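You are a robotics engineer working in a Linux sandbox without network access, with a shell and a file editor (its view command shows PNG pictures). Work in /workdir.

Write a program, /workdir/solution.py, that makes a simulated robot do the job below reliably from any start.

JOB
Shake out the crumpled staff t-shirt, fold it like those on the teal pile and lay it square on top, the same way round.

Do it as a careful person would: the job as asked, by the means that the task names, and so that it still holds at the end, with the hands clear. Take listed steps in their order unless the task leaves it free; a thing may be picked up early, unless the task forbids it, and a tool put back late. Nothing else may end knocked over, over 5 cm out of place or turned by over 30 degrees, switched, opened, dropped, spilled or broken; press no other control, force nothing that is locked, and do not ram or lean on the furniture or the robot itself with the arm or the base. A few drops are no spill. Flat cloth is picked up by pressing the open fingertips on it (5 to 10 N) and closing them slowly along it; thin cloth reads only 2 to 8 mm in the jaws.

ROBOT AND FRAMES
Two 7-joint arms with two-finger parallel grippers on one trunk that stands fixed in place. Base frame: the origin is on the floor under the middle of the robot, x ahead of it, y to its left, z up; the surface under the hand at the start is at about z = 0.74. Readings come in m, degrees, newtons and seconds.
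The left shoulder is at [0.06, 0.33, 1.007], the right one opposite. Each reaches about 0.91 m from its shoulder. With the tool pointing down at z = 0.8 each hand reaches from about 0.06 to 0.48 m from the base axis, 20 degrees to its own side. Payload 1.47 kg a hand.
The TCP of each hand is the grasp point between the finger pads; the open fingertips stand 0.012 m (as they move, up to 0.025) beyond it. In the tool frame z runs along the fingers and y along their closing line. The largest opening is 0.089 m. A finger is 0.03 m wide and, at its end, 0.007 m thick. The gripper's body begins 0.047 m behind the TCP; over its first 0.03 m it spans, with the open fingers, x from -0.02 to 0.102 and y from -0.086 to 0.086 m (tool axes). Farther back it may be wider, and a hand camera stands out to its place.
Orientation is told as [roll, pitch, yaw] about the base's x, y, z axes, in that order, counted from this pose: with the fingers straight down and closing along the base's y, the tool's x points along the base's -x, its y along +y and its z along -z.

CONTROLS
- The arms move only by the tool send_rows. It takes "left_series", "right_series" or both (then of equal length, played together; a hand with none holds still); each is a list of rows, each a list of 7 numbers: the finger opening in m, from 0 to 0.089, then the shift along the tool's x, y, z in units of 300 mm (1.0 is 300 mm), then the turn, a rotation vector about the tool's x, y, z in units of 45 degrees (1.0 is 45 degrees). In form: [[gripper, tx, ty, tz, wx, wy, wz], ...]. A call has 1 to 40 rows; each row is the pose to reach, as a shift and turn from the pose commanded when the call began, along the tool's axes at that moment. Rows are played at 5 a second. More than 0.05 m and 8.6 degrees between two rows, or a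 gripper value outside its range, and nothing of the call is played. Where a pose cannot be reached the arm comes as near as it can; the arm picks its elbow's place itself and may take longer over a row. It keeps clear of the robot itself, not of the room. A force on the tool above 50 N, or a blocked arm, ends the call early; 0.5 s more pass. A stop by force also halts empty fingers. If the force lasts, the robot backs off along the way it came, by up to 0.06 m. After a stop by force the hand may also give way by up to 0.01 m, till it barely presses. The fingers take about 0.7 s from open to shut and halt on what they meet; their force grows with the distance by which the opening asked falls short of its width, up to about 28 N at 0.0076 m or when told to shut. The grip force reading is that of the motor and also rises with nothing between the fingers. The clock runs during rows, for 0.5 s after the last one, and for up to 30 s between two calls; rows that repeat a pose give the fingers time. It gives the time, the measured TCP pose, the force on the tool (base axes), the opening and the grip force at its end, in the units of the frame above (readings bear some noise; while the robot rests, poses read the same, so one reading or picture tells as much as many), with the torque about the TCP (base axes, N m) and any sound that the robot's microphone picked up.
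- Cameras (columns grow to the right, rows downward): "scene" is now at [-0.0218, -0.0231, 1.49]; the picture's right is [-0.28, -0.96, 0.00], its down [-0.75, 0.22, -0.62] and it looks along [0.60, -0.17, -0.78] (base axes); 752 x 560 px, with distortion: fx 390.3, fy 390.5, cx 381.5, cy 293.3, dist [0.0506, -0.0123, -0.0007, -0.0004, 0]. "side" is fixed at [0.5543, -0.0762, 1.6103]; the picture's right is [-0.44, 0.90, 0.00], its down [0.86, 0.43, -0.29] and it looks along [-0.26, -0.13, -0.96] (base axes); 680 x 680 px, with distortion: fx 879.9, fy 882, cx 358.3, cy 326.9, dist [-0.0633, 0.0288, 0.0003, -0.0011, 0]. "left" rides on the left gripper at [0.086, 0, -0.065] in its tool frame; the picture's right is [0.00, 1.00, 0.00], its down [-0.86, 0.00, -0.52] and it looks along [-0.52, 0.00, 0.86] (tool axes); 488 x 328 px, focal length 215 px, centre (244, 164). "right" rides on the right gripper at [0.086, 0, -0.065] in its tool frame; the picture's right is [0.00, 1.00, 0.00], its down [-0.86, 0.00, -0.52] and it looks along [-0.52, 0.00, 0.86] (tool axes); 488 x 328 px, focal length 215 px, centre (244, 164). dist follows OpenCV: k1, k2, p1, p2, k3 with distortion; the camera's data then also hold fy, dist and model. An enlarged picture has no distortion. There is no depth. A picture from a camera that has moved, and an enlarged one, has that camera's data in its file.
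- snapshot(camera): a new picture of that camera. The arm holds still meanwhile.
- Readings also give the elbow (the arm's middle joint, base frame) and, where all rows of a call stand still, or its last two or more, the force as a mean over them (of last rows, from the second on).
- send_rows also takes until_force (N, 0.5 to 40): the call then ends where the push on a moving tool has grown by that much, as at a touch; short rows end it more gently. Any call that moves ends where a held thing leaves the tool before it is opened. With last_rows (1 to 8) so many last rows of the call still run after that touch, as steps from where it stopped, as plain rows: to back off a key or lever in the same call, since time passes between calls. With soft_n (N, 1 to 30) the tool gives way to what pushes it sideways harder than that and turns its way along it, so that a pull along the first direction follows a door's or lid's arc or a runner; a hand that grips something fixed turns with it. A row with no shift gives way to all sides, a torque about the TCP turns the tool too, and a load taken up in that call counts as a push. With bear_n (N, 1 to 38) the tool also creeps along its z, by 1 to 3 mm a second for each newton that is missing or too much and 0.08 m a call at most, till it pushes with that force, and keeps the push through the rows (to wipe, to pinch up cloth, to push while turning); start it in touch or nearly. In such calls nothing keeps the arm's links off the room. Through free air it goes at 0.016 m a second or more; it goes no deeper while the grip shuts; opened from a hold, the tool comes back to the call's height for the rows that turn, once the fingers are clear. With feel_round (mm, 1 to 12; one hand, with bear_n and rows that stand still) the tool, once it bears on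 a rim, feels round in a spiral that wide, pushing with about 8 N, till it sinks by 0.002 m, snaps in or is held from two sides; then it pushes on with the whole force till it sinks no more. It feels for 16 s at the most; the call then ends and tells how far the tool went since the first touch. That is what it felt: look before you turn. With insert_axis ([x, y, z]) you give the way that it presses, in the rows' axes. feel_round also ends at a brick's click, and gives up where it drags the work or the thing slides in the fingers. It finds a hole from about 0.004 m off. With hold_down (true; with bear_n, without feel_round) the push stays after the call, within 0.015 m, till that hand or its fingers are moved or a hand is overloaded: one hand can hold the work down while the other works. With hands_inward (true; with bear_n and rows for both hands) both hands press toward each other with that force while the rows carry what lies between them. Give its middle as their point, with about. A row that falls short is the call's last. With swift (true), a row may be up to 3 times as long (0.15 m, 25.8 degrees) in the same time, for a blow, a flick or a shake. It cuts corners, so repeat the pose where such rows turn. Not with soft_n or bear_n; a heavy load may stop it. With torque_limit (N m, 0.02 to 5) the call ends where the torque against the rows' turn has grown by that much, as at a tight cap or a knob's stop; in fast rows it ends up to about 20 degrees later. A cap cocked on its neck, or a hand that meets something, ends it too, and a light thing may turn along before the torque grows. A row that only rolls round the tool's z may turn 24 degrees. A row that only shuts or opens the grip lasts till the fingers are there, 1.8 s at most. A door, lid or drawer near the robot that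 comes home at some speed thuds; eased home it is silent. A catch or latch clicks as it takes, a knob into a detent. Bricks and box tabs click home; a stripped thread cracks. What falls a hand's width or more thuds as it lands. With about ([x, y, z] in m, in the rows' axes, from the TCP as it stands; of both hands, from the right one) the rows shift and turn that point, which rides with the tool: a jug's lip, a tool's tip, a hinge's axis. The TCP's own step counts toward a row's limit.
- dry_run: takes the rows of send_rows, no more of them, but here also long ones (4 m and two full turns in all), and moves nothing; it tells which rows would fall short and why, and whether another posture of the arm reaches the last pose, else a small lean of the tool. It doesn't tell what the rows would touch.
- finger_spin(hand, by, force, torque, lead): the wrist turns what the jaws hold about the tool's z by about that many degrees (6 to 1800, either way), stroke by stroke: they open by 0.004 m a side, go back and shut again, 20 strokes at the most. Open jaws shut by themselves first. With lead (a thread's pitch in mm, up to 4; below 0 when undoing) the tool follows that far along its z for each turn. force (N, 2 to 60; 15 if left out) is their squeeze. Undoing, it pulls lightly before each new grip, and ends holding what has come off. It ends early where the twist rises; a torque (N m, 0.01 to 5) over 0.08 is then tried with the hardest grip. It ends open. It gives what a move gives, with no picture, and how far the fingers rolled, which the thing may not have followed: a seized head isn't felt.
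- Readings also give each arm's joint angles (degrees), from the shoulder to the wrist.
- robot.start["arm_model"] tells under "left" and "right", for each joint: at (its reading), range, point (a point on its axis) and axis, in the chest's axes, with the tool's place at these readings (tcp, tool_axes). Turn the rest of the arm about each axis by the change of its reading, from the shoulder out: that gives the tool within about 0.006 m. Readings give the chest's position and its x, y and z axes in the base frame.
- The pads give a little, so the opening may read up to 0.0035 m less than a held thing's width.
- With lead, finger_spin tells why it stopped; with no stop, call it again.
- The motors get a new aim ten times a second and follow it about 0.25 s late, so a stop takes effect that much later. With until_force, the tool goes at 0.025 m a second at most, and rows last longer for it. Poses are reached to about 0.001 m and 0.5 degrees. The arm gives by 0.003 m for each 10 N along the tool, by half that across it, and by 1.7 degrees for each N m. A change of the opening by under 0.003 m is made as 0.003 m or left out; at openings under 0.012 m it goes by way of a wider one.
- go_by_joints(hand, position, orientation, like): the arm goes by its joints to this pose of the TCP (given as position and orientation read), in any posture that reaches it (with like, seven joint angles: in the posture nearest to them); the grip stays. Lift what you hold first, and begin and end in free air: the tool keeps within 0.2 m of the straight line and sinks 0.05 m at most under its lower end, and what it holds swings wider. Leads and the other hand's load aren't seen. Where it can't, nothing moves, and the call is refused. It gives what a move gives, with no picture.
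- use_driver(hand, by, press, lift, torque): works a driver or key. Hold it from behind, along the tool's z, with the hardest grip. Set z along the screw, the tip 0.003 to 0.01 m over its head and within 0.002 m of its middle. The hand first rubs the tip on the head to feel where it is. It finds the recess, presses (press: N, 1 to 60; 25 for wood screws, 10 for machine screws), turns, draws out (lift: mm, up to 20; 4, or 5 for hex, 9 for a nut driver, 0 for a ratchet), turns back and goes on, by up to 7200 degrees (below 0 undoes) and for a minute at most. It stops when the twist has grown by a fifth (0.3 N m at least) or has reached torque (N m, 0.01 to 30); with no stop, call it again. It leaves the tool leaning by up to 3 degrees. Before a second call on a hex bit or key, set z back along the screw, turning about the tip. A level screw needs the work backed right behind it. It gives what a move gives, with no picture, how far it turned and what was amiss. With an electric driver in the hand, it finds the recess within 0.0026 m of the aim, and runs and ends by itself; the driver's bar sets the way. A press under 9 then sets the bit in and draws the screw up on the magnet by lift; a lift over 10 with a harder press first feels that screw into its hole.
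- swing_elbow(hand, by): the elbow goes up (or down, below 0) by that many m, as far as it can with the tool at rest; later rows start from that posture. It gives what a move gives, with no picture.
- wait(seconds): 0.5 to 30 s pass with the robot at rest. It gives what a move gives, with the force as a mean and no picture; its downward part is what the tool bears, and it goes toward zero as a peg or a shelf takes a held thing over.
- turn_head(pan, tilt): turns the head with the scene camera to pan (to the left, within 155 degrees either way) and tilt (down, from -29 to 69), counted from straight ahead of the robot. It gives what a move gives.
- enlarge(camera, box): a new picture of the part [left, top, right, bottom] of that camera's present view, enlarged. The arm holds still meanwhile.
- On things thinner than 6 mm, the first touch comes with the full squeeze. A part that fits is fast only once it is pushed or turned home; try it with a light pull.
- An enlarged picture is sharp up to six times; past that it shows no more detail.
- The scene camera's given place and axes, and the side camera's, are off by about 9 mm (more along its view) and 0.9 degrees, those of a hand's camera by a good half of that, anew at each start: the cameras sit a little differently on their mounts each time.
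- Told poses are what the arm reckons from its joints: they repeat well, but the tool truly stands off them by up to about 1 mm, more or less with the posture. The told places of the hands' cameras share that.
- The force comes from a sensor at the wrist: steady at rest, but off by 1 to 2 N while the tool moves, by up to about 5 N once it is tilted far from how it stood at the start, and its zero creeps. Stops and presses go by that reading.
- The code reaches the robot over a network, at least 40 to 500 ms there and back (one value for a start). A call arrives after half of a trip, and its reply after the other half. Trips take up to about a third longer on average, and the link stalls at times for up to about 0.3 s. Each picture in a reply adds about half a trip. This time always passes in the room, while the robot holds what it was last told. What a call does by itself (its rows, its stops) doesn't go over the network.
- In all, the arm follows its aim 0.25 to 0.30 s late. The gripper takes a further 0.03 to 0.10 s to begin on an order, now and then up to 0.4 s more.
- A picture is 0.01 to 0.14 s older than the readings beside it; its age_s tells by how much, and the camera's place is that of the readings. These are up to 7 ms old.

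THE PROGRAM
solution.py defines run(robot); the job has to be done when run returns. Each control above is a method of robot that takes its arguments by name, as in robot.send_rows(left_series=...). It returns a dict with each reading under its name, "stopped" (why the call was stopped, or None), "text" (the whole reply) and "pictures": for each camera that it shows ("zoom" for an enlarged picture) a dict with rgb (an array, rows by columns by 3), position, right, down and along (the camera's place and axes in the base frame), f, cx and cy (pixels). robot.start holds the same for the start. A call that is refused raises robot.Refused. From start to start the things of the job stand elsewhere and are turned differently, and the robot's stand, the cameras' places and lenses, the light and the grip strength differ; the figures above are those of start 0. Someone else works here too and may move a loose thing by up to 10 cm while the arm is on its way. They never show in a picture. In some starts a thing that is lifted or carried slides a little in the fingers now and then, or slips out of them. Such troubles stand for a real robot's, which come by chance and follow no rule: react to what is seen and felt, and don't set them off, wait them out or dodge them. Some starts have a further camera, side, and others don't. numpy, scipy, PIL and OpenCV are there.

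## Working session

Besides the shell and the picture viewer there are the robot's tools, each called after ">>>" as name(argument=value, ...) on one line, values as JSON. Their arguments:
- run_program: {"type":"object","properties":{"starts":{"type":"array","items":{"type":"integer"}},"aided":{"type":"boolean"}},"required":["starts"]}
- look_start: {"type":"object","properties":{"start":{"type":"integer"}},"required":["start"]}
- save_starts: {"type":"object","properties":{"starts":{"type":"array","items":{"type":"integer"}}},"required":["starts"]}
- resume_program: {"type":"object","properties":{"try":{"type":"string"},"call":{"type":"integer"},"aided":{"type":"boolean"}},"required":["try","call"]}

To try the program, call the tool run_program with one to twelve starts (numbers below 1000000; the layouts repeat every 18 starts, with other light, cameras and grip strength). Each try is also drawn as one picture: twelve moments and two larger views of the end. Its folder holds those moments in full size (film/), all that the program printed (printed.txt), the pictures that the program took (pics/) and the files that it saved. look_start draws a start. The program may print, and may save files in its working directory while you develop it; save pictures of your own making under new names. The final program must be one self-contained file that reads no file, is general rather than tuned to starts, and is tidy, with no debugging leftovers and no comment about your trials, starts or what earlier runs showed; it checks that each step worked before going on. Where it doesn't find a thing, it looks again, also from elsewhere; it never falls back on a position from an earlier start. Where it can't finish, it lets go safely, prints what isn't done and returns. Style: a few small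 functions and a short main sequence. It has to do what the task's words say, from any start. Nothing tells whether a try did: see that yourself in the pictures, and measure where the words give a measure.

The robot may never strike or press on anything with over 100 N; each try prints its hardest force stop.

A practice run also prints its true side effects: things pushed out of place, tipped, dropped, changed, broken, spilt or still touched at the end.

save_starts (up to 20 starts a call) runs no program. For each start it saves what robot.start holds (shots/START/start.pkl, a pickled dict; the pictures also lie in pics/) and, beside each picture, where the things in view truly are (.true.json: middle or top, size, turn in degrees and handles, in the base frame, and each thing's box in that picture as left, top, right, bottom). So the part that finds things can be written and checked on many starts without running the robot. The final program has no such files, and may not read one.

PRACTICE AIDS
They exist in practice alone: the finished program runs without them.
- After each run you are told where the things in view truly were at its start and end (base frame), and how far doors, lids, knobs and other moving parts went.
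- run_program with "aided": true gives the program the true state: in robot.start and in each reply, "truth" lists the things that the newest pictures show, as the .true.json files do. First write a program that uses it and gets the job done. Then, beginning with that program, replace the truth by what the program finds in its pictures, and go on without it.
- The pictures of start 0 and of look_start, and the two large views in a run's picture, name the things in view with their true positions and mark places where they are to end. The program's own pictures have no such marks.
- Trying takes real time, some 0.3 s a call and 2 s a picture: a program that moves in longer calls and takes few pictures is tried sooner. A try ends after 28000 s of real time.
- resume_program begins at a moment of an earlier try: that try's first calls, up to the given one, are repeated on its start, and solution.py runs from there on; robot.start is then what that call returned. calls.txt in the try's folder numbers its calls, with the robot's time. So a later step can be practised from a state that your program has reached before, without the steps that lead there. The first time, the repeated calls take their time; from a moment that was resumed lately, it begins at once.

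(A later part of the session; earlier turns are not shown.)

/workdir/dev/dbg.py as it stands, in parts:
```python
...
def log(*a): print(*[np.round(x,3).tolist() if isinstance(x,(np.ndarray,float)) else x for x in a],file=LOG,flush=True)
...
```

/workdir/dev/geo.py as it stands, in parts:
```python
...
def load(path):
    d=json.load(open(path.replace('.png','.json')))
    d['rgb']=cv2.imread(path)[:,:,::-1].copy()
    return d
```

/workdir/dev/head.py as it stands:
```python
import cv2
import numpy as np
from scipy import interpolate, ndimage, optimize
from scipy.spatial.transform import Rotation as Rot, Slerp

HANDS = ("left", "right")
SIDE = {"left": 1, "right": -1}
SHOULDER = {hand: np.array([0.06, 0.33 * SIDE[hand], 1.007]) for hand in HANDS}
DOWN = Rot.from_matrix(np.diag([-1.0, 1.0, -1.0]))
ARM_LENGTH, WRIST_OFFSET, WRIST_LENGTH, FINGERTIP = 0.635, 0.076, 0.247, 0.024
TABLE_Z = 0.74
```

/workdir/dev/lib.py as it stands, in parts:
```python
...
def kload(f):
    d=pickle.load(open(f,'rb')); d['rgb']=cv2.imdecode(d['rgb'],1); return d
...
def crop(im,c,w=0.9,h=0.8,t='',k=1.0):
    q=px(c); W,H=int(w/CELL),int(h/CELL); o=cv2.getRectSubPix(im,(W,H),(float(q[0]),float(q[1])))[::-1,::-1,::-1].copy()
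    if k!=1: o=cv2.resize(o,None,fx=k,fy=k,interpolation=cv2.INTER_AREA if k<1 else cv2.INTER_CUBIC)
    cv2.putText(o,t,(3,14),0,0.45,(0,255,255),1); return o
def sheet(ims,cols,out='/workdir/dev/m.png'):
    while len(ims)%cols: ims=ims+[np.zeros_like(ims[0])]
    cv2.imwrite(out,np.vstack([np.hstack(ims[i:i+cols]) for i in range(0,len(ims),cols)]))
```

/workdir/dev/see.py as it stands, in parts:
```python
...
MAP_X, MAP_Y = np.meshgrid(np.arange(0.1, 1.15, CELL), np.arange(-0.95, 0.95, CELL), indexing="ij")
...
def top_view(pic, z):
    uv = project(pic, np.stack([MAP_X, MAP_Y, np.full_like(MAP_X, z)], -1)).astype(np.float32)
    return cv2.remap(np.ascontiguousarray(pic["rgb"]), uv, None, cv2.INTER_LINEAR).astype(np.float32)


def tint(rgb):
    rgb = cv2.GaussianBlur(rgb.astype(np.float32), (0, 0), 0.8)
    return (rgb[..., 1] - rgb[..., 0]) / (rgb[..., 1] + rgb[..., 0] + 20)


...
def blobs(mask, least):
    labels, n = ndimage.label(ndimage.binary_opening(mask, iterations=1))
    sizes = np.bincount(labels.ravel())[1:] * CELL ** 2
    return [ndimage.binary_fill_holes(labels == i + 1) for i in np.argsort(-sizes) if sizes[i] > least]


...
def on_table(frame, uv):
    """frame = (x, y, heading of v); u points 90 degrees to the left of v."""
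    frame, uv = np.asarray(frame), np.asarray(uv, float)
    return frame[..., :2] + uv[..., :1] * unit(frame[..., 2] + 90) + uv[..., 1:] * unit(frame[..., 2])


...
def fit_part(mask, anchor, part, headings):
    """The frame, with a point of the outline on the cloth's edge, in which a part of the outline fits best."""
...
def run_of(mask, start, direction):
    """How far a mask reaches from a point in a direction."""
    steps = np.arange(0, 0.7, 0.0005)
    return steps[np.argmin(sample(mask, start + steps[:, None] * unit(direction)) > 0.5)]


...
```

```bash
cd /workdir && python3 - <<'E'
import json,glob
for f in sorted(glob.glob('shots/*/pics/*.true.json'))[:60]:
    d=json.load(open(f))
    for t in d['things']:
        if 'staff' not in t['name']: print(f,t)
E
grep -h "OTHER" runs/01[345]_*/log.txt | head; cat runs/014_start83/printed.txt | head -30; cat start0/pics/*.true.json 2>/dev/null | head -c 1500; ls start0/pics
```

```text
shots/1/pics/000_left.true.json {'name': 'folded teal t-shirt', 'centre': [0.425, -0.424, 0.769], 'size': [0.286, 0.372, 0.02], 'yaw': -89.0, 'tilt': 0, 'foot_top_z': [0.76, 0.779], 'box': [0, 114, 43, 199]}
shots/1/pics/000_left.true.json {'name': 'folded teal t-shirt', 'centre': [0.431, -0.432, 0.749], 'size': [0.286, 0.372, 0.02], 'yaw': -91.0, 'tilt': 0, 'foot_top_z': [0.736, 0.762], 'box': [0, 98, 45, 186]}
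shots/1/pics/000_right.true.json {'name': 'folded teal t-shirt', 'centre': [0.425, -0.424, 0.769], 'size': [0.286, 0.372, 0.02], 'yaw': -89.0, 'tilt': 0, 'foot_top_z': [0.76, 0.779], 'box': [0, 0, 197, 190]}
shots/1/pics/000_right.true.json {'name': 'folded teal t-shirt', 'centre': [0.431, -0.432, 0.749], 'size': [0.286, 0.372, 0.02], 'yaw': -91.0, 'tilt': 0, 'foot_top_z': [0.736, 0.762], 'box': [168, 0, 182, 80]}
shots/1/pics/000_scene.true.json {'name': 'folded teal t-shirt', 'centre': [0.425, -0.424, 0.769], 'size': [0.286, 0.372, 0.02], 'yaw': -89.0, 'tilt': 0, 'foot_top_z': [0.76, 0.779], 'box': [575, 357, 764, 561]}
shots/1/pics/000_scene.true.json {'name': 'folded teal t-shirt', 'centre': [0.431, -0.432, 0.749], 'size': [0.286, 0.372, 0.02], 'yaw': -91.0, 'tilt': 0, 'foot_top_z': [0.736, 0.762], 'box': [578, 408, 756, 569]}
shots/1/pics/000_side.true.json {'name': 'folded teal t-shirt', 'centre': [0.425, -0.424, 0.769], 'size': [0.286, 0.372, 0.02], 'yaw': -89.0, 'tilt': 0, 'foot_top_z': [0.76, 0.779], 'box': [-4, 372, 41, 687]}
shots/1/pics/000_side.true.json {'name': 'folded teal t-shirt', 'centre': [0.431, -0.432, 0.749], 'size': [0.286, 0.372, 0.02], 'yaw': -91.0, 'tilt': 0, 'foot_top_z': [0.736, 0.762], 'box': [33, 379, 44, 556]}
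shots/10/pics/000_left.true.json {'name': 'folded teal t-shirt', 'centre': [0.425, -0.324, 0.769], 'size': [0.286, 0.372, 0.02], 'yaw': -89.0, 'tilt': 0, 'foot_top_z': [0.76, 0.779]}
shots/10/pics/000_right.true.json {'name': 'folded teal t-shirt', 'centre': [0.425, -0.324, 0.769], 'size': [0.286, 0.372, 0.02], 'yaw': -89.0, 'tilt': 0, 'foot_top_z': [0.76, 0.779], 'box': [0, 0, 170, 157]}
shots/10/pics/000_scene.true.json {'name': 'folded teal t-shirt', 'centre': [0.425, -0.324, 0.769], 'size': [0.286, 0.372, 0.02], 'yaw': -89.0, 'tilt': 0, 'foot_top_z': [0.76, 0.779], 'box': [493, 282, 621, 417]}
shots/10/pics/000_side.true.json {'name': 'folded teal t-shirt', 'centre': [0.425, -0.324, 0.769], 'size': [0.286, 0.372, 0.02], 'yaw': -89.0, 'tilt': 0, 'foot_top_z': [0.76, 0.779], 'box': [620, 207, 719, 494]}
shots/11/pics/000_left.true.json {'name': 'folded teal t-shirt', 'centre': [0.425, -0.524, 0.769], 'size': [0.286, 0.372, 0.02], 'yaw': -89.0, 'tilt': 0, 'foot_top_z': [0.76, 0.779], 'box': [0, 113, 31, 181]}
shots/11/pics/000_left.true.json {'name': 'folded teal t-shirt', 'centre': [0.431, -0.532, 0.749], 'size': [0.286, 0.372, 0.02], 'yaw': -91.0, 'tilt': 0, 'foot_top_z': [0.736, 0.762], 'box': [0, 99, 34, 169]}
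shots/11/pics/000_right.true.json {'name': 'folded teal t-shirt', 'centre': [0.425, -0.524, 0.769], 'size': [0.286, 0.372, 0.02], 'yaw': -89.0, 'tilt': 0, 'foot_top_z': [0.76, 0.779], 'box': [0, 0, 194, 185]}
shots/11/pics/000_right.true.json {'name': 'folded teal t-shirt', 'centre': [0.431, -0.532, 0.749], 'size': [0.286, 0.372, 0.02], 'yaw': -91.0, 'tilt': 0, 'foot_top_z': [0.736, 0.762], 'box': [165, 0, 179, 78]}
shots/11/pics/000_scene.true.json {'name': 'folded teal t-shirt', 'centre': [0.425, -0.524, 0.769], 'size': [0.286, 0.372, 0.02], 'yaw': -89.0, 'tilt': 0, 'foot_top_z': [0.76, 0.779], 'box': [486, 237, 657, 366]}
shots/11/pics/000_scene.true.json {'name': 'folded teal t-shirt', 'centre': [0.431, -0.532, 0.749], 'size': [0.286, 0.372, 0.02], 'yaw': -91.0, 'tilt': 0, 'foot_top_z': [0.736, 0.762], 'box': [493, 275, 653, 370]}
shots/11/pics/000_side.true.json {'name': 'folded teal t-shirt', 'centre': [0.425, -0.524, 0.769], 'size': [0.286, 0.372, 0.02], 'yaw': -89.0, 'tilt': 0, 'foot_top_z': [0.76, 0.779], 'box': [612, 222, 718, 515]}
shots/11/pics/000_side.true.json {'name': 'folded teal t-shirt', 'centre': [0.431, -0.532, 0.749], 'size': [0.286, 0.372, 0.02], 'yaw': -91.0, 'tilt': 0, 'foot_top_z': [0.736, 0.762], 'box': [627, 347, 719, 522]}
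shots/12/pics/000_left.true.json {'name': 'folded teal t-shirt', 'centre': [0.625, -0.624, 0.769], 'size': [0.286, 0.372, 0.02], 'yaw': -89.0, 'tilt': 0, 'foot_top_z': [0.76, 0.779], 'box': [0, 149, 42, 223]}
shots/12/pics/000_right.true.json {'name': 'folded teal t-shirt', 'centre': [0.625, -0.624, 0.769], 'size': [0.286, 0.372, 0.02], 'yaw': -89.0, 'tilt': 0, 'foot_top_z': [0.76, 0.779], 'box': [0, 118, 166, 264]}
shots/12/pics/000_scene.true.json {'name': 'folded teal t-shirt', 'centre': [0.625, -0.624, 0.769], 'size': [0.286, 0.372, 0.02], 'yaw': -89.0, 'tilt': 0, 'foot_top_z': [0.76, 0.779], 'box': [522, 241, 670, 340]}
shots/12/pics/000_side.true.json {'name': 'folded teal t-shirt', 'centre': [0.625, -0.624, 0.769], 'size': [0.286, 0.372, 0.02], 'yaw': -89.0, 'tilt': 0, 'foot_top_z': [0.76, 0.779]}
shots/13/pics/000_left.true.json {'name': 'folded teal t-shirt', 'centre': [0.525, -0.474, 0.769], 'size': [0.286, 0.372, 0.02], 'yaw': -89.0, 'tilt': 0, 'foot_top_z': [0.76, 0.779], 'box': [0, 138, 52, 231]}
shots/13/pics/000_left.true.json {'name': 'folded teal t-shirt', 'centre': [0.531, -0.482, 0.749], 'size': [0.286, 0.372, 0.02], 'yaw': -91.0, 'tilt': 0, 'foot_top_z': [0.736, 0.762], 'box': [0, 119, 53, 219]}
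shots/13/pics/000_right.true.json {'name': 'folded teal t-shirt', 'centre': [0.525, -0.474, 0.769], 'size': [0.286, 0.372, 0.02], 'yaw': -89.0, 'tilt': 0, 'foot_top_z': [0.76, 0.779], 'box': [0, 58, 197, 225]}
shots/13/pics/000_right.true.json {'name': 'folded teal t-shirt', 'centre': [0.531, -0.482, 0.749], 'size': [0.286, 0.372, 0.02], 'yaw': -91.0, 'tilt': 0, 'foot_top_z': [0.736, 0.762], 'box': [0, 53, 186, 150]}
shots/13/pics/000_scene.true.json {'name': 'folded teal t-shirt', 'centre': [0.525, -0.474, 0.769], 'size': [0.286, 0.372, 0.02], 'yaw': -89.0, 'tilt': 0, 'foot_top_z': [0.76, 0.779], 'box': [508, 257, 683, 382]}
shots/13/pics/000_scene.true.json {'name': 'folded teal t-shirt', 'centre': [0.531, -0.482, 0.749], 'size': [0.286, 0.372, 0.02], 'yaw': -91.0, 'tilt': 0, 'foot_top_z': [0.736, 0.762], 'box': [517, 296, 680, 388]}
shots/13/pics/000_side.true.json {'name': 'folded teal t-shirt', 'centre': [0.525, -0.474, 0.769], 'size': [0.286, 0.372, 0.02], 'yaw': -89.0, 'tilt': 0, 'foot_top_z': [0.76, 0.779]}
shots/13/pics/000_side.true.json {'name': 'folded teal t-shirt', 'centre': [0.531, -0.482, 0.749], 'size': [0.286, 0.372, 0.02], 'yaw': -91.0, 'tilt': 0, 'foot_top_z': [0.736, 0.762]}
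shots/16/pics/000_left.true.json {'name': 'folded teal t-shirt', 'centre': [0.425, -0.324, 0.769], 'size': [0.286, 0.372, 0.02], 'yaw': -89.0, 'tilt': 0, 'foot_top_z': [0.76, 0.779]}
shots/16/pics/000_right.true.json {'name': 'folded teal t-shirt', 'centre': [0.425, -0.324, 0.769], 'size': [0.286, 0.372, 0.02], 'yaw': -89.0, 'tilt': 0, 'foot_top_z': [0.76, 0.779], 'box': [0, 0, 195, 183]}
shots/16/pics/000_scene.true.json {'name': 'folded teal t-shirt', 'centre': [0.425, -0.324, 0.769], 'size': [0.286, 0.372, 0.02], 'yaw': -89.0, 'tilt': 0, 'foot_top_z': [0.76, 0.779], 'box': [493, 279, 659, 434]}
shots/16/pics/000_side.true.json {'name': 'folded teal t-shirt', 'centre': [0.425, -0.324, 0.769], 'size': [0.286, 0.372, 0.02], 'yaw': -89.0, 'tilt': 0, 'foot_top_z': [0.76, 0.779], 'box': [622, 282, 719, 544]}
shots/17/pics/000_left.true.json {'name': 'folded teal t-shirt', 'centre': [0.575, -0.574, 0.769], 'size': [0.286, 0.372, 0.02], 'yaw': -89.0, 'tilt': 0, 'foot_top_z': [0.76, 0.779]}
shots/17/pics/000_left.true.json {'name': 'folded teal t-shirt', 'centre': [0.581, -0.582, 0.749], 'size': [0.286, 0.372, 0.02], 'yaw': -91.0, 'tilt': 0, 'foot_top_z': [0.736, 0.762]}
shots/17/pics/000_right.true.json {'name': 'folded teal t-shirt', 'centre': [0.575, -0.574, 0.769], 'size': [0.286, 0.372, 0.02], 'yaw': -89.0, 'tilt': 0, 'foot_top_z': [0.76, 0.779], 'box': [12, 42, 226, 227]}
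shots/17/pics/000_right.true.json {'name': 'folded teal t-shirt', 'centre': [0.581, -0.582, 0.749], 'size': [0.286, 0.372, 0.02], 'yaw': -91.0, 'tilt': 0, 'foot_top_z': [0.736, 0.762], 'box': [21, 37, 216, 104]}
shots/17/pics/000_scene.true.json {'name': 'folded teal t-shirt', 'centre': [0.575, -0.574, 0.769], 'size': [0.286, 0.372, 0.02], 'yaw': -89.0, 'tilt': 0, 'foot_top_z': [0.76, 0.779], 'box': [453, 243, 585, 334]}
shots/17/pics/000_scene.true.json {'name': 'folded teal t-shirt', 'centre': [0.581, -0.582, 0.749], 'size': [0.286, 0.372, 0.02], 'yaw': -91.0, 'tilt': 0, 'foot_top_z': [0.736, 0.762], 'box': [459, 272, 580, 338]}
shots/17/pics/000_side.true.json {'name': 'folded teal t-shirt', 'centre': [0.575, -0.574, 0.769], 'size': [0.286, 0.372, 0.02], 'yaw': -89.0, 'tilt': 0, 'foot_top_z': [0.76, 0.779]}
shots/17/pics/000_side.true.json {'name': 'folded teal t-shirt', 'centre': [0.581, -0.582, 0.749], 'size': [0.286, 0.372, 0.02], 'yaw': -91.0, 'tilt': 0, 'foot_top_z': [0.736, 0.762]}
shots/2/pics/000_left.true.json {'name': 'folded teal t-shirt', 'centre': [0.475, -0.524, 0.769], 'size': [0.286, 0.372, 0.02], 'yaw': -89.0, 'tilt': 0, 'foot_top_z': [0.76, 0.779], 'box': [0, 147, 31, 210]}
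shots/2/pics/000_left.true.json {'name': 'folded teal t-shirt', 'centre': [0.481, -0.532, 0.749], 'size': [0.286, 0.372, 0.02], 'yaw': -91.0, 'tilt': 0, 'foot_top_z': [0.736, 0.762], 'box': [0, 133, 33, 197]}
shots/2/pics/000_right.true.json {'name': 'folded teal t-shirt', 'centre': [0.475, -0.524, 0.769], 'size': [0.286, 0.372, 0.02], 'yaw': -89.0, 'tilt': 0, 'foot_top_z': [0.76, 0.779], 'box': [0, 0, 207, 205]}
shots/2/pics/000_right.true.json {'name': 'folded teal t-shirt', 'centre': [0.481, -0.532, 0.749], 'size': [0.286, 0.372, 0.02], 'yaw': -91.0, 'tilt': 0, 'foot_top_z': [0.736, 0.762], 'box': [176, 0, 194, 102]}
shots/2/pics/000_scene.true.json {'name': 'folded teal t-shirt', 'centre': [0.475, -0.524, 0.769], 'size': [0.286, 0.372, 0.02], 'yaw': -89.0, 'tilt': 0, 'foot_top_z': [0.76, 0.779], 'box': [487, 231, 650, 345]}
shots/2/pics/000_scene.true.json {'name': 'folded teal t-shirt', 'centre': [0.481, -0.532, 0.749], 'size': [0.286, 0.372, 0.02], 'yaw': -91.0, 'tilt': 0, 'foot_top_z': [0.736, 0.762], 'box': [494, 261, 647, 350]}
shots/2/pics/000_side.true.json {'name': 'folded teal t-shirt', 'centre': [0.475, -0.524, 0.769], 'size': [0.286, 0.372, 0.02], 'yaw': -89.0, 'tilt': 0, 'foot_top_z': [0.76, 0.779], 'box': [559, 652, 657, 688]}
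shots/2/pics/000_side.true.json {'name': 'folded teal t-shirt', 'centre': [0.481, -0.532, 0.749], 'size': [0.286, 0.372, 0.02], 'yaw': -91.0, 'tilt': 0, 'foot_top_z': [0.736, 0.762], 'box': [550, 649, 590, 688]}
shots/3/pics/000_left.true.json {'name': 'folded teal t-shirt', 'centre': [0.475, -0.474, 0.769], 'size': [0.286, 0.372, 0.02], 'yaw': -89.0, 'tilt': 0, 'foot_top_z': [0.76, 0.779], 'box': [0, 117, 45, 204]}
shots/3/pics/000_left.true.json {'name': 'folded teal t-shirt', 'centre': [0.481, -0.482, 0.749], 'size': [0.286, 0.372, 0.02], 'yaw': -91.0, 'tilt': 0, 'foot_top_z': [0.736, 0.762], 'box': [0, 100, 47, 192]}
shots/3/pics/000_right.true.json {'name': 'folded teal t-shirt', 'centre': [0.475, -0.474, 0.769], 'size': [0.286, 0.372, 0.02], 'yaw': -89.0, 'tilt': 0, 'foot_top_z': [0.76, 0.779], 'box': [0, 18, 195, 210]}
shots/3/pics/000_right.true.json {'name': 'folded teal t-shirt', 'centre': [0.481, -0.482, 0.749], 'size': [0.286, 0.372, 0.02], 'yaw': -91.0, 'tilt': 0, 'foot_top_z': [0.736, 0.762], 'box': [0, 14, 184, 128]}
shots/3/pics/000_scene.true.json {'name': 'folded teal t-shirt', 'centre': [0.475, -0.474, 0.769], 'size': [0.286, 0.372, 0.02], 'yaw': -89.0, 'tilt': 0, 'foot_top_z': [0.76, 0.779], 'box': [531, 269, 698, 403]}
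shots/3/pics/000_scene.true.json {'name': 'folded teal t-shirt', 'centre': [0.481, -0.482, 0.749], 'size': [0.286, 0.372, 0.02], 'yaw': -91.0, 'tilt': 0, 'foot_top_z': [0.736, 0.762], 'box': [537, 308, 693, 413]}
shots/3/pics/000_side.true.json {'name': 'folded teal t-shirt', 'centre': [0.475, -0.474, 0.769], 'size': [0.286, 0.372, 0.02], 'yaw': -89.0, 'tilt': 0, 'foot_top_z': [0.76, 0.779], 'box': [-4, -32, 226, 265]}
shots/3/pics/000_side.true.json {'name': 'folded teal t-shirt', 'centre': [0.481, -0.482, 0.749], 'size': [0.286, 0.372, 0.02], 'yaw': -91.0, 'tilt': 0, 'foot_top_z': [0.736, 0.762], 'box': [75, -35, 230, 203]}
shots/4/pics/000_left.true.json {'name': 'folded teal t-shirt', 'centre': [0.425, -0.424, 0.769], 'size': [0.286, 0.372, 0.02], 'yaw': -89.0, 'tilt': 0, 'foot_top_z': [0.76, 0.779], 'box': [0, 71, 57, 190]}
shots/4/pics/000_left.true.json {'name': 'folded teal t-shirt', 'centre': [0.431, -0.432, 0.749], 'size': [0.286, 0.372, 0.02], 'yaw': -91.0, 'tilt': 0, 'foot_top_z': [0.736, 0.762], 'box': [0, 51, 58, 176]}
shots/4/pics/000_right.true.json {'name': 'folded teal t-shirt', 'centre': [0.425, -0.424, 0.769], 'size': [0.286, 0.372, 0.02], 'yaw': -89.0, 'tilt': 0, 'foot_top_z': [0.76, 0.779], 'box': [0, 0, 206, 188]}
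shots/4/pics/000_right.true.json {'name': 'folded teal t-shirt', 'centre': [0.431, -0.432, 0.749], 'size': [0.286, 0.372, 0.02], 'yaw': -91.0, 'tilt': 0, 'foot_top_z': [0.736, 0.762], 'box': [181, 0, 192, 69]}
shots/4/pics/000_scene.true.json {'name': 'folded teal t-shirt', 'centre': [0.425, -0.424, 0.769], 'size': [0.286, 0.372, 0.02], 'yaw': -89.0, 'tilt': 0, 'foot_top_z': [0.76, 0.779], 'box': [446, 246, 583, 356]}
shots/4/pics/000_scene.true.json {'name': 'folded teal t-shirt', 'centre': [0.431, -0.432, 0.749], 'size': [0.286, 0.372, 0.02], 'yaw': -91.0, 'tilt': 0, 'foot_top_z': [0.736, 0.762], 'box': [457, 298, 580, 359]}
shots/4/pics/000_side.true.json {'name': 'folded teal t-shirt', 'centre': [0.425, -0.424, 0.769], 'size': [0.286, 0.372, 0.02], 'yaw': -89.0, 'tilt': 0, 'foot_top_z': [0.76, 0.779], 'box': [225, 670, 419, 689]}
shots/4/pics/000_side.true.json {'name': 'folded teal t-shirt', 'centre': [0.431, -0.432, 0.749], 'size': [0.286, 0.372, 0.02], 'yaw': -91.0, 'tilt': 0, 'foot_top_z': [0.736, 0.762], 'box': [231, 664, 372, 682]}
shots/5/pics/000_left.true.json {'name': 'folded teal t-shirt', 'centre': [0.425, -0.424, 0.769], 'size': [0.286, 0.372, 0.02], 'yaw': -89.0, 'tilt': 0, 'foot_top_z': [0.76, 0.779]}
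shots/5/pics/000_left.true.json {'name': 'folded teal t-shirt', 'centre': [0.431, -0.432, 0.749], 'size': [0.286, 0.372, 0.02], 'yaw': -91.0, 'tilt': 0, 'foot_top_z': [0.736, 0.762], 'box': [0, 147, 5, 166]}
shots/5/pics/000_right.true.json {'name': 'folded teal t-shirt', 'centre': [0.425, -0.424, 0.769], 'size': [0.286, 0.372, 0.02], 'yaw': -89.0, 'tilt': 0, 'foot_top_z': [0.76, 0.779], 'box': [0, 0, 187, 196]}
shots/5/pics/000_right.true.json {'name': 'folded teal t-shirt', 'centre': [0.431, -0.432, 0.749], 'size': [0.286, 0.372, 0.02], 'yaw': -91.0, 'tilt': 0, 'foot_top_z': [0.736, 0.762], 'box': [153, 0, 173, 100]}
shots/5/pics/000_scene.true.json {'name': 'folded teal t-shirt', 'centre': [0.425, -0.424, 0.769], 'size': [0.286, 0.372, 0.02], 'yaw': -89.0, 'tilt': 0, 'foot_top_z': [0.76, 0.779], 'box': [531, 283, 711, 437]}
shots/5/pics/000_scene.true.json {'name': 'folded teal t-shirt', 'centre': [0.431, -0.432, 0.749], 'size': [0.286, 0.372, 0.02], 'yaw': -91.0, 'tilt': 0, 'foot_top_z': [0.736, 0.762], 'box': [537, 328, 704, 446]}
shots/5/pics/000_side.true.json {'name': 'folded teal t-shirt', 'centre': [0.425, -0.424, 0.769], 'size': [0.286, 0.372, 0.02], 'yaw': -89.0, 'tilt': 0, 'foot_top_z': [0.76, 0.779], 'box': [-3, -35, 336, 163]}
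shots/5/pics/000_side.true.json {'name': 'folded teal t-shirt', 'centre': [0.431, -0.432, 0.749], 'size': [0.286, 0.372, 0.02], 'yaw': -91.0, 'tilt': 0, 'foot_top_z': [0.736, 0.762], 'box': [111, -35, 337, 148]}
shots/6/pics/000_left.true.json {'name': 'folded teal t-shirt', 'centre': [0.425, -0.224, 0.769], 'size': [0.286, 0.372, 0.02], 'yaw': -89.0, 'tilt': 0, 'foot_top_z': [0.76, 0.779]}
shots/6/pics/000_left.true.json {'name': 'folded teal t-shirt', 'centre': [0.431, -0.232, 0.749], 'size': [0.286, 0.372, 0.02], 'yaw': -91.0, 'tilt': 0, 'foot_top_z': [0.736, 0.762]}
shots/6/pics/000_right.true.json {'name': 'folded teal t-shirt', 'centre': [0.425, -0.224, 0.769], 'size': [0.286, 0.372, 0.02], 'yaw': -89.0, 'tilt': 0, 'foot_top_z': [0.76, 0.779], 'box': [13, 0, 214, 158]}
shots/6/pics/000_right.true.json {'name': 'folded teal t-shirt', 'centre': [0.431, -0.232, 0.749], 'size': [0.286, 0.372, 0.02], 'yaw': -91.0, 'tilt': 0, 'foot_top_z': [0.736, 0.762]}
shots/6/pics/000_scene.true.json {'name': 'folded teal t-shirt', 'centre': [0.425, -0.224, 0.769], 'size': [0.286, 0.372, 0.02], 'yaw': -89.0, 'tilt': 0, 'foot_top_z': [0.76, 0.779], 'box': [496, 312, 650, 496]}
shots/6/pics/000_scene.true.json {'name': 'folded teal t-shirt', 'centre': [0.431, -0.232, 0.749], 'size': [0.286, 0.372, 0.02], 'yaw': -91.0, 'tilt': 0, 'foot_top_z': [0.736, 0.762], 'box': [493, 376, 630, 501]}
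shots/6/pics/000_side.true.json {'name': 'folded teal t-shirt', 'centre': [0.425, -0.224, 0.769], 'size': [0.286, 0.372, 0.02], 'yaw': -89.0, 'tilt': 0, 'foot_top_z': [0.76, 0.779], 'box': [15, -35, 338, 262]}
shots/6/pics/000_side.true.json {'name': 'folded teal t-shirt', 'centre': [0.431, -0.232, 0.749], 'size': [0.286, 0.372, 0.02], 'yaw': -91.0, 'tilt': 0, 'foot_top_z': [0.736, 0.762], 'box': [181, -35, 339, 221]}
   OTHER folded teal t-shirt [0.425, -0.424, 0.769] -89.0
   OTHER folded teal t-shirt [0.431, -0.432, 0.749] -91.0
   OTHER folded teal t-shirt [0.425, -0.424, 0.769] -89.0
   OTHER folded teal t-shirt [0.431, -0.432, 0.749] -91.0
   OTHER folded teal t-shirt [0.425, -0.424, 0.769] -89.0
   OTHER folded teal t-shirt [0.431, -0.432, 0.749] -91.0
   OTHER folded teal t-shirt [0.425, -0.424, 0.769] -89.0
   OTHER folded teal t-shirt [0.431, -0.432, 0.749] -91.0
   OTHER folded teal t-shirt [0.425, -0.424, 0.769] -89.0
   OTHER folded teal t-shirt [0.431, -0.432, 0.749] -91.0
000_left.json
000_left.png
000_right.json
000_right.png
000_scene.json
000_scene.png
000_side.json
000_side.png
```

View /workdir/runs/014_start83/film.png

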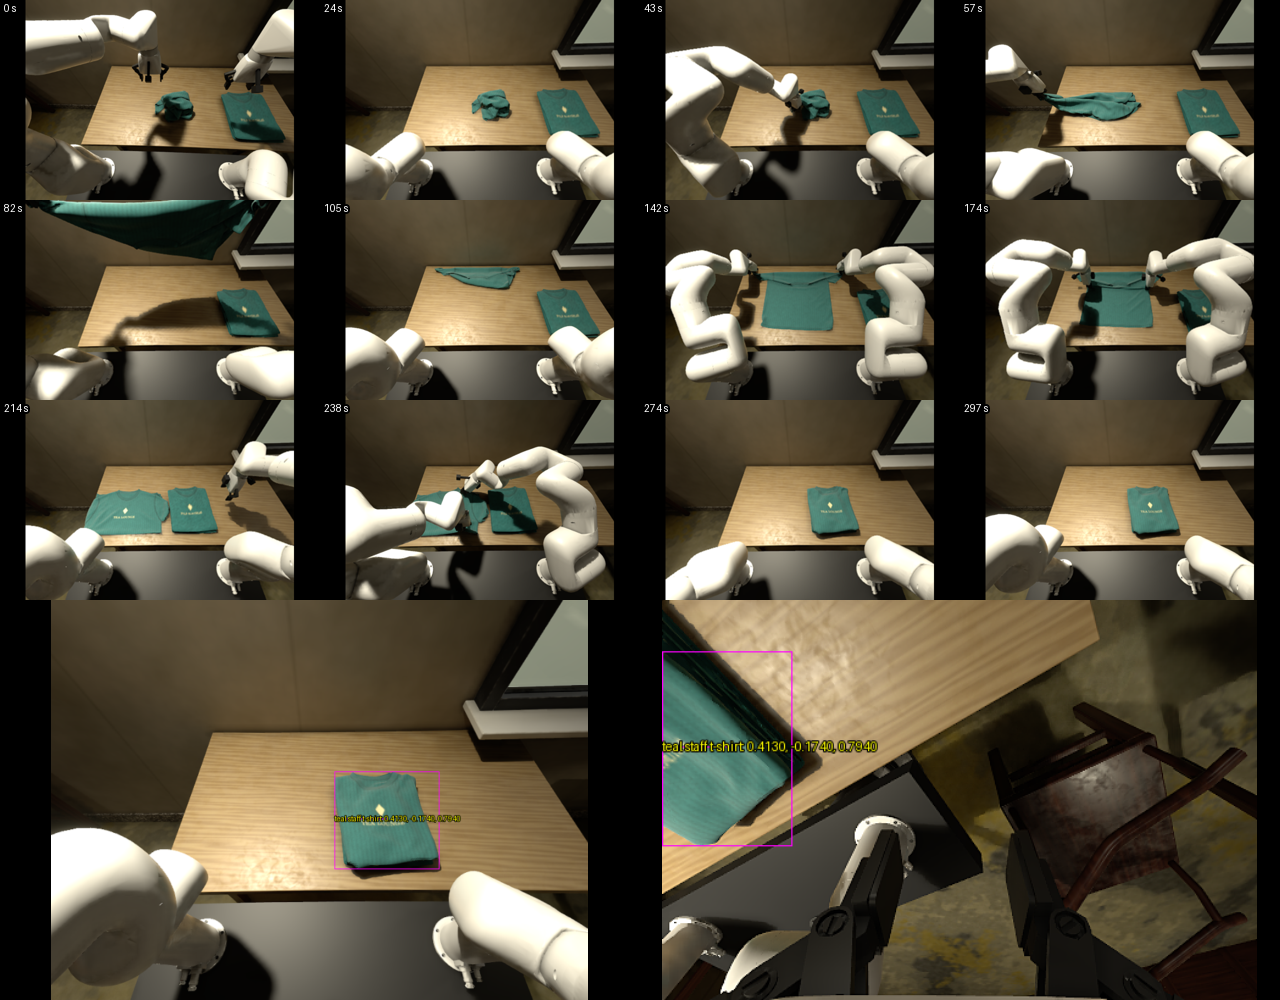

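```bash
cd /workdir && grep -n "KEEP lay" runs/015_start98/log.txt | head -1; awk '/KEEP lay/{c++} c==1' runs/015_start98/log.txt | grep -v OTHER | cut -c1-230 | head -24; grep "^scene" runs/015_start98/log.txt runs/014_start80/log.txt runs/013_start62/log.txt runs/015_start102/log.txt; python3 dev/lays.py 015 "[98]" lay,half 1.0
```

```text
54:KEEP lay
KEEP lay
hem [1.092, -0.003, 179.558] 0.004 0.39
36 snapshot 82.6 r2 | l [0.219, 0.599, 1.079] F[0.0, -0.1, 0.0] o0.0508 | r [0.222, -0.601, 1.08] F[-0.3, 0.2, 0.4] o0.0503  J [-59, -32, 0, -59, -31, 0]
   TRUE [[0.415, 0.234, 0.742], [0.399, -0.234, 0.749], [0.812, -0.324, 0.75], [0.822, 0.353, 0.742]] [0.7, 0.008, 0.746] 0.69 0.771 C [[0.834, -0.354, 0.75], [0.845, 0.343, 0.746], [0.412, 0.238, 0.753], [0.399, -0.234, 0.749]] [
hem [1.092, -0.004, 179.543] 0.004 0.39
sides [np.float64(0.234), np.float64(0.2425)]
37 send_rows 88.3 r5 | l [0.736, 0.213, 0.873] F[-0.1, 0.0, -0.2] o0.0388 | r [0.731, -0.223, 0.872] F[-0.1, -0.1, 0.5] o0.0411  J [-7, 54, 35, -8, 53, 34]
38 go_by_joints 89.8 r1 | l [0.735, 0.213, 0.874] F[0.1, 0.4, -0.2] o0.0388 | r [0.732, -0.223, 0.872] F[-0.4, -0.1, 0.6] o0.0411  J [9, 49, 0, -8, 53, 34]
39 go_by_joints 91.2 r2 | l [0.735, 0.213, 0.873] F[0.2, 0.2, 0.1] o0.0388 | r [0.731, -0.224, 0.872] F[-0.4, 0.0, 0.7] o0.0411  J [9, 49, 0, 9, 48, 0]
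40 send_rows 93.0 r7 | l [0.736, 0.213, 0.752] F[0.5, 0.1, -0.1] o0.0388 | r [0.732, -0.223, 0.752] F[-0.3, -0.1, 0.6] o0.0384  J [10, 56, 0, 9, 55, 0]
41 send_rows 100.5 r90 | l [0.738, 0.213, 0.744] F[1.2, -0.7, 5.5] o0.0053 | r [0.735, -0.222, 0.745] F[0.1, 0.6, 7.1] o0.0048  J [10, 57, 0, 9, 56, 0]
42 send_rows 103.8 r44 | l [0.624, 0.417, 1.185] F[1.1, -1.0, -0.8] o0.0048 | r [0.62, -0.022, 1.184] F[-0.1, -0.4, 0.2] o0.0024  J [-2, 9, -6, 26, 11, 2]
43 send_rows 105.6 r24 | l [0.62, 0.412, 1.192] F[0.2, -0.6, -0.8] o0.0044 | r [0.62, -0.017, 1.19] F[-0.2, -0.1, 0.4] o0.0024  J [-2, 7, -6, 27, 12, 2]
44 send_rows 109.2 r49 | l [0.854, 0.418, 1.129] F[0.2, -1.2, 0.5] o0.0044 | r [0.856, -0.021, 1.13] F[-0.1, -0.1, 1.0] o0.0024  J [-2, 29, -5, 21, 39, 0]
45 send_rows 112.6 r59 | l [0.376, 0.416, 0.756] F[0.7, -0.1, 1.2] o0.0032 | r [0.374, -0.022, 0.756] F[0.2, 0.0, 1.7] o0.0024  J [-5, -3, -10, 38, 13, 6]
46 send_rows 113.8 r12 | l [0.375, 0.415, 0.756] F[0.6, -0.1, 0.3] o0.0399 | r [0.374, -0.022, 0.756] F[-0.4, -0.1, 0.6] o0.0405  J [-5, -3, -10, 38, 13, 6]
47 send_rows 118.0 r13 | l [0.221, 0.6, 1.079] F[0.1, 0.3, -0.1] o0.0491 | r [0.223, -0.6, 1.08] F[-0.5, 0.2, 0.5] o0.0491  J [-5, -41, -34, 29, -63, -43]
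48 go_by_joints 119.8 r3 | l [0.22, 0.6, 1.08] F[0.1, -0.3, 0.5] o0.0491 | r [0.223, -0.6, 1.08] F[-0.4, -0.2, 0.6] o0.0491  J [-59, -31, 0, 29, -63, -42]
49 go_by_joints 122.3 r3 | l [0.22, 0.6, 1.08] F[0.1, 0.1, 0.3] o0.0491 | r [0.223, -0.6, 1.081] F[-0.5, -0.3, 0.6] o0.0491  J [-59, -31, 0, -59, -31, 0]
50 snapshot 122.3 r1 | l [0.22, 0.6, 1.08] F[0.1, 0.1, 0.3] o0.0491 | r [0.223, -0.6, 1.081] F[-0.5, -0.3, 0.6] o0.0491  J [-59, -31, 0, -59, -31, 0]
   TRUE [[0.676, 0.443, 0.743], [0.663, 0.045, 0.741], [0.484, -0.062, 0.75], [0.608, 0.46, 0.725]] [0.533, 0.113, 0.754] 0.46 0.797 C [[0.688, 0.015, 0.743], [0.676, 0.443, 0.743], [0.37, 0.435, 0.75], [0.369, -0.044, 0.759]] [0.
KEEP half
SETBACK the doubled shirt does not show its front
51 snapshot 122.3 r1 | l [0.22, 0.6, 1.08] F[0.1, 0.1, 0.3] o0.0491 | r [0.223, -0.6, 1.081] F[-0.5, -0.3, 0.6] o0.0491  J [-59, -31, 0, -59, -31, 0]
runs/015_start98/log.txt:scene [0.561, -0.577, 179.105] [0.263, 0.334] 0.348 1.05 0.448
runs/014_start80/log.txt:scene [0.558, -0.577, 180.0] [0.261, 0.332] 0.346 1.046 0.454
runs/013_start62/log.txt:scene [0.556, -0.575, 180.0] [0.261, 0.329] 0.347 1.043 0.452
runs/015_start102/log.txt:scene [0.61, -0.627, 179.552] [0.261, 0.327] 0.397 1.097 0.402
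```

View /workdir/dev/m.png

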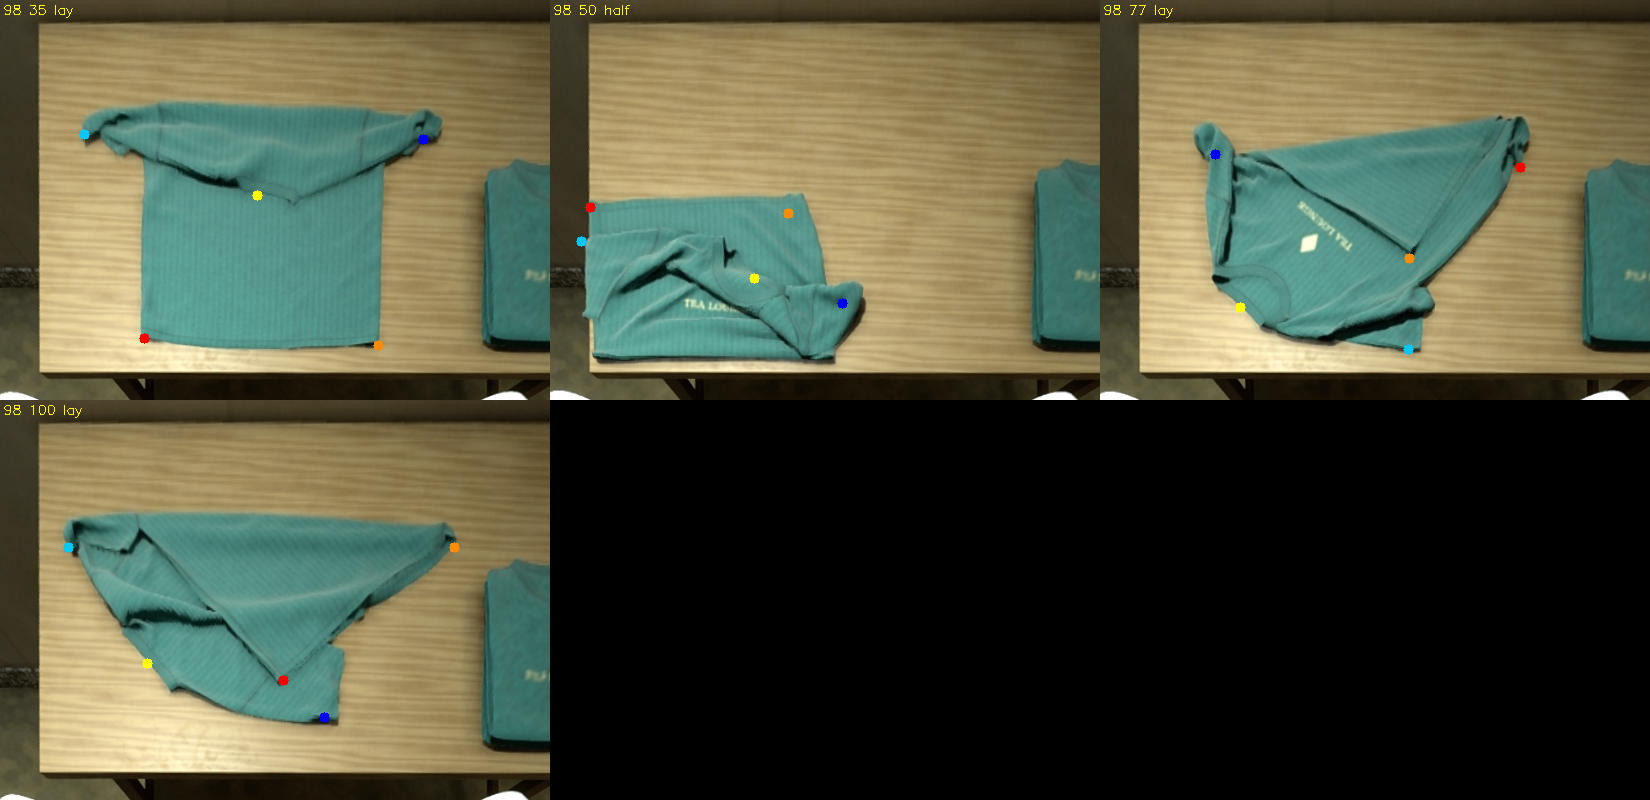

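```bash
cd /workdir && cat > /tmp/w/seam.py <<'E'
exec(open('/workdir/dev/lib.py').read())
ims=[]
for d in sorted(glob.glob('/workdir/runs/01[2345]_*')):
    fs=sorted(glob.glob(d+'/k???_*.pkl')); L=open(d+'/log.txt').read()
    for a,b in zip(fs,fs[1:]):
        if a.endswith('lay.pkl') and (b.endswith('half.pkl') or b.endswith('hang.pkl')):
            pic=kload(a); sc=eval(re.findall(r'^scene (\[.*?\])',L,re.M)[0])
            m=blobs((tint(top_view(pic,0.744))>0.06)&(MAP_Y>sc[1]+0.15),0.005)[0]
            fr,gap=fit_part(m,0.695,V>0.485,range(150,211,3))
            s=[0.11+run_of(~m,on_table(fr,(u,0.585)),fr[2]+180) for u in (0.256,-0.256)]
            top=[0.11+run_of(m,on_table(fr,(u,0.585)),fr[2]+180) for u in (0.2,0,-0.2)]
            print(d[-12:],np.round(s,3),np.round(top,3),round(gap,4))
            if min(s)<0.39 or d.endswith('t80'): ims.append(crop(top_view(pic,0.744).astype(np.uint8),on_table(fr,(0,0.42)),0.86,0.62,d[-12:]+' %.3f %.3f'%tuple(s)))
sheet(ims,4)
E
python3 /tmp/w/seam.py
```

```text
s/012_start3 [0.412 0.414] [0.516 0.511 0.511] 0.0027
/012_start38 [0.383 0.416] [0.484 0.497 0.511] 0.0029
/012_start40 [0.379 0.351] [0.452 0.445 0.447] 0.0043
/012_start42 [0.41  0.401] [0.506 0.5   0.502] 0.0035
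/012_start44 [0.42  0.422] [0.556 0.539 0.524] 0.0048
/012_start47 [0.422 0.418] [0.535 0.526 0.519] 0.0041
/012_start48 [0.418 0.416] [0.548 0.537 0.524] 0.0026
s/012_start5 [0.407 0.415] [0.505 0.505 0.51 ] 0.0024
/012_start52 [0.411 0.414] [0.51  0.509 0.511] 0.0025
/013_start55 [0.403 0.392] [0.506 0.505 0.5  ] 0.0037
/013_start56 [0.412 0.408] [0.506 0.503 0.5  ] 0.0039
/013_start57 [0.399 0.414] [0.501 0.504 0.506] 0.0042
/013_start58 [0.408 0.405] [0.507 0.505 0.502] 0.0027
/013_start59 [0.407 0.403] [0.502 0.494 0.489] 0.003
/013_start62 [0.394 0.414] [0.52  0.519 0.51 ] 0.0034
/013_start63 [0.408 0.413] [0.501 0.482 0.464] 0.0049
/013_start65 [0.394 0.418] [0.494 0.5   0.512] 0.0034
/013_start66 [0.422 0.42 ] [0.524 0.516 0.516] 0.0036
/013_start67 [0.412 0.406] [0.507 0.503 0.503] 0.0035
/013_start70 [0.402 0.407] [0.506 0.493 0.482] 0.0037
/014_start73 [0.4   0.406] [0.507 0.511 0.509] 0.0032
/014_start74 [0.397 0.394] [0.486 0.484 0.485] 0.0041
/014_start75 [0.403 0.408] [0.503 0.497 0.492] 0.0031
/014_start76 [0.412 0.41 ] [0.528 0.519 0.517] 0.0034
/014_start77 [0.388 0.394] [0.51  0.5   0.498] 0.0049
/014_start80 [0.378 0.412] [0.478 0.483 0.5  ] 0.0035
/014_start81 [0.381 0.398] [0.483 0.484 0.488] 0.0043
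/014_start83 [0.412 0.415] [0.534 0.528 0.518] 0.0059
/014_start84 [0.408 0.413] [0.509 0.51  0.514] 0.0039
/014_start88 [0.417 0.414] [0.568 0.58  0.545] 0.0034
015_start101 [0.415 0.416] [0.544 0.533 0.53 ] 0.003
015_start102 [0.414 0.418] [0.54  0.524 0.519] 0.0057
015_start103 [0.41  0.414] [0.521 0.519 0.516] 0.0035
015_start106 [0.398 0.405] [0.503 0.502 0.507] 0.0042
/015_start91 [0.406 0.396] [0.506 0.502 0.494] 0.0033
/015_start92 [0.414 0.401] [0.51  0.506 0.502] 0.0037
/015_start93 [0.398 0.396] [0.502 0.498 0.499] 0.0046
/015_start94 [0.406 0.406] [0.498 0.501 0.484] 0.0051
/015_start95 [0.412 0.394] [0.515 0.507 0.486] 0.0052
/015_start96 [0.411 0.422] [0.528 0.531 0.512] 0.0038
/015_start98 [0.376 0.39 ] [0.48  0.482 0.489] 0.0041
/015_start99 [0.401 0.416] [0.514 0.51  0.504] 0.0052
```

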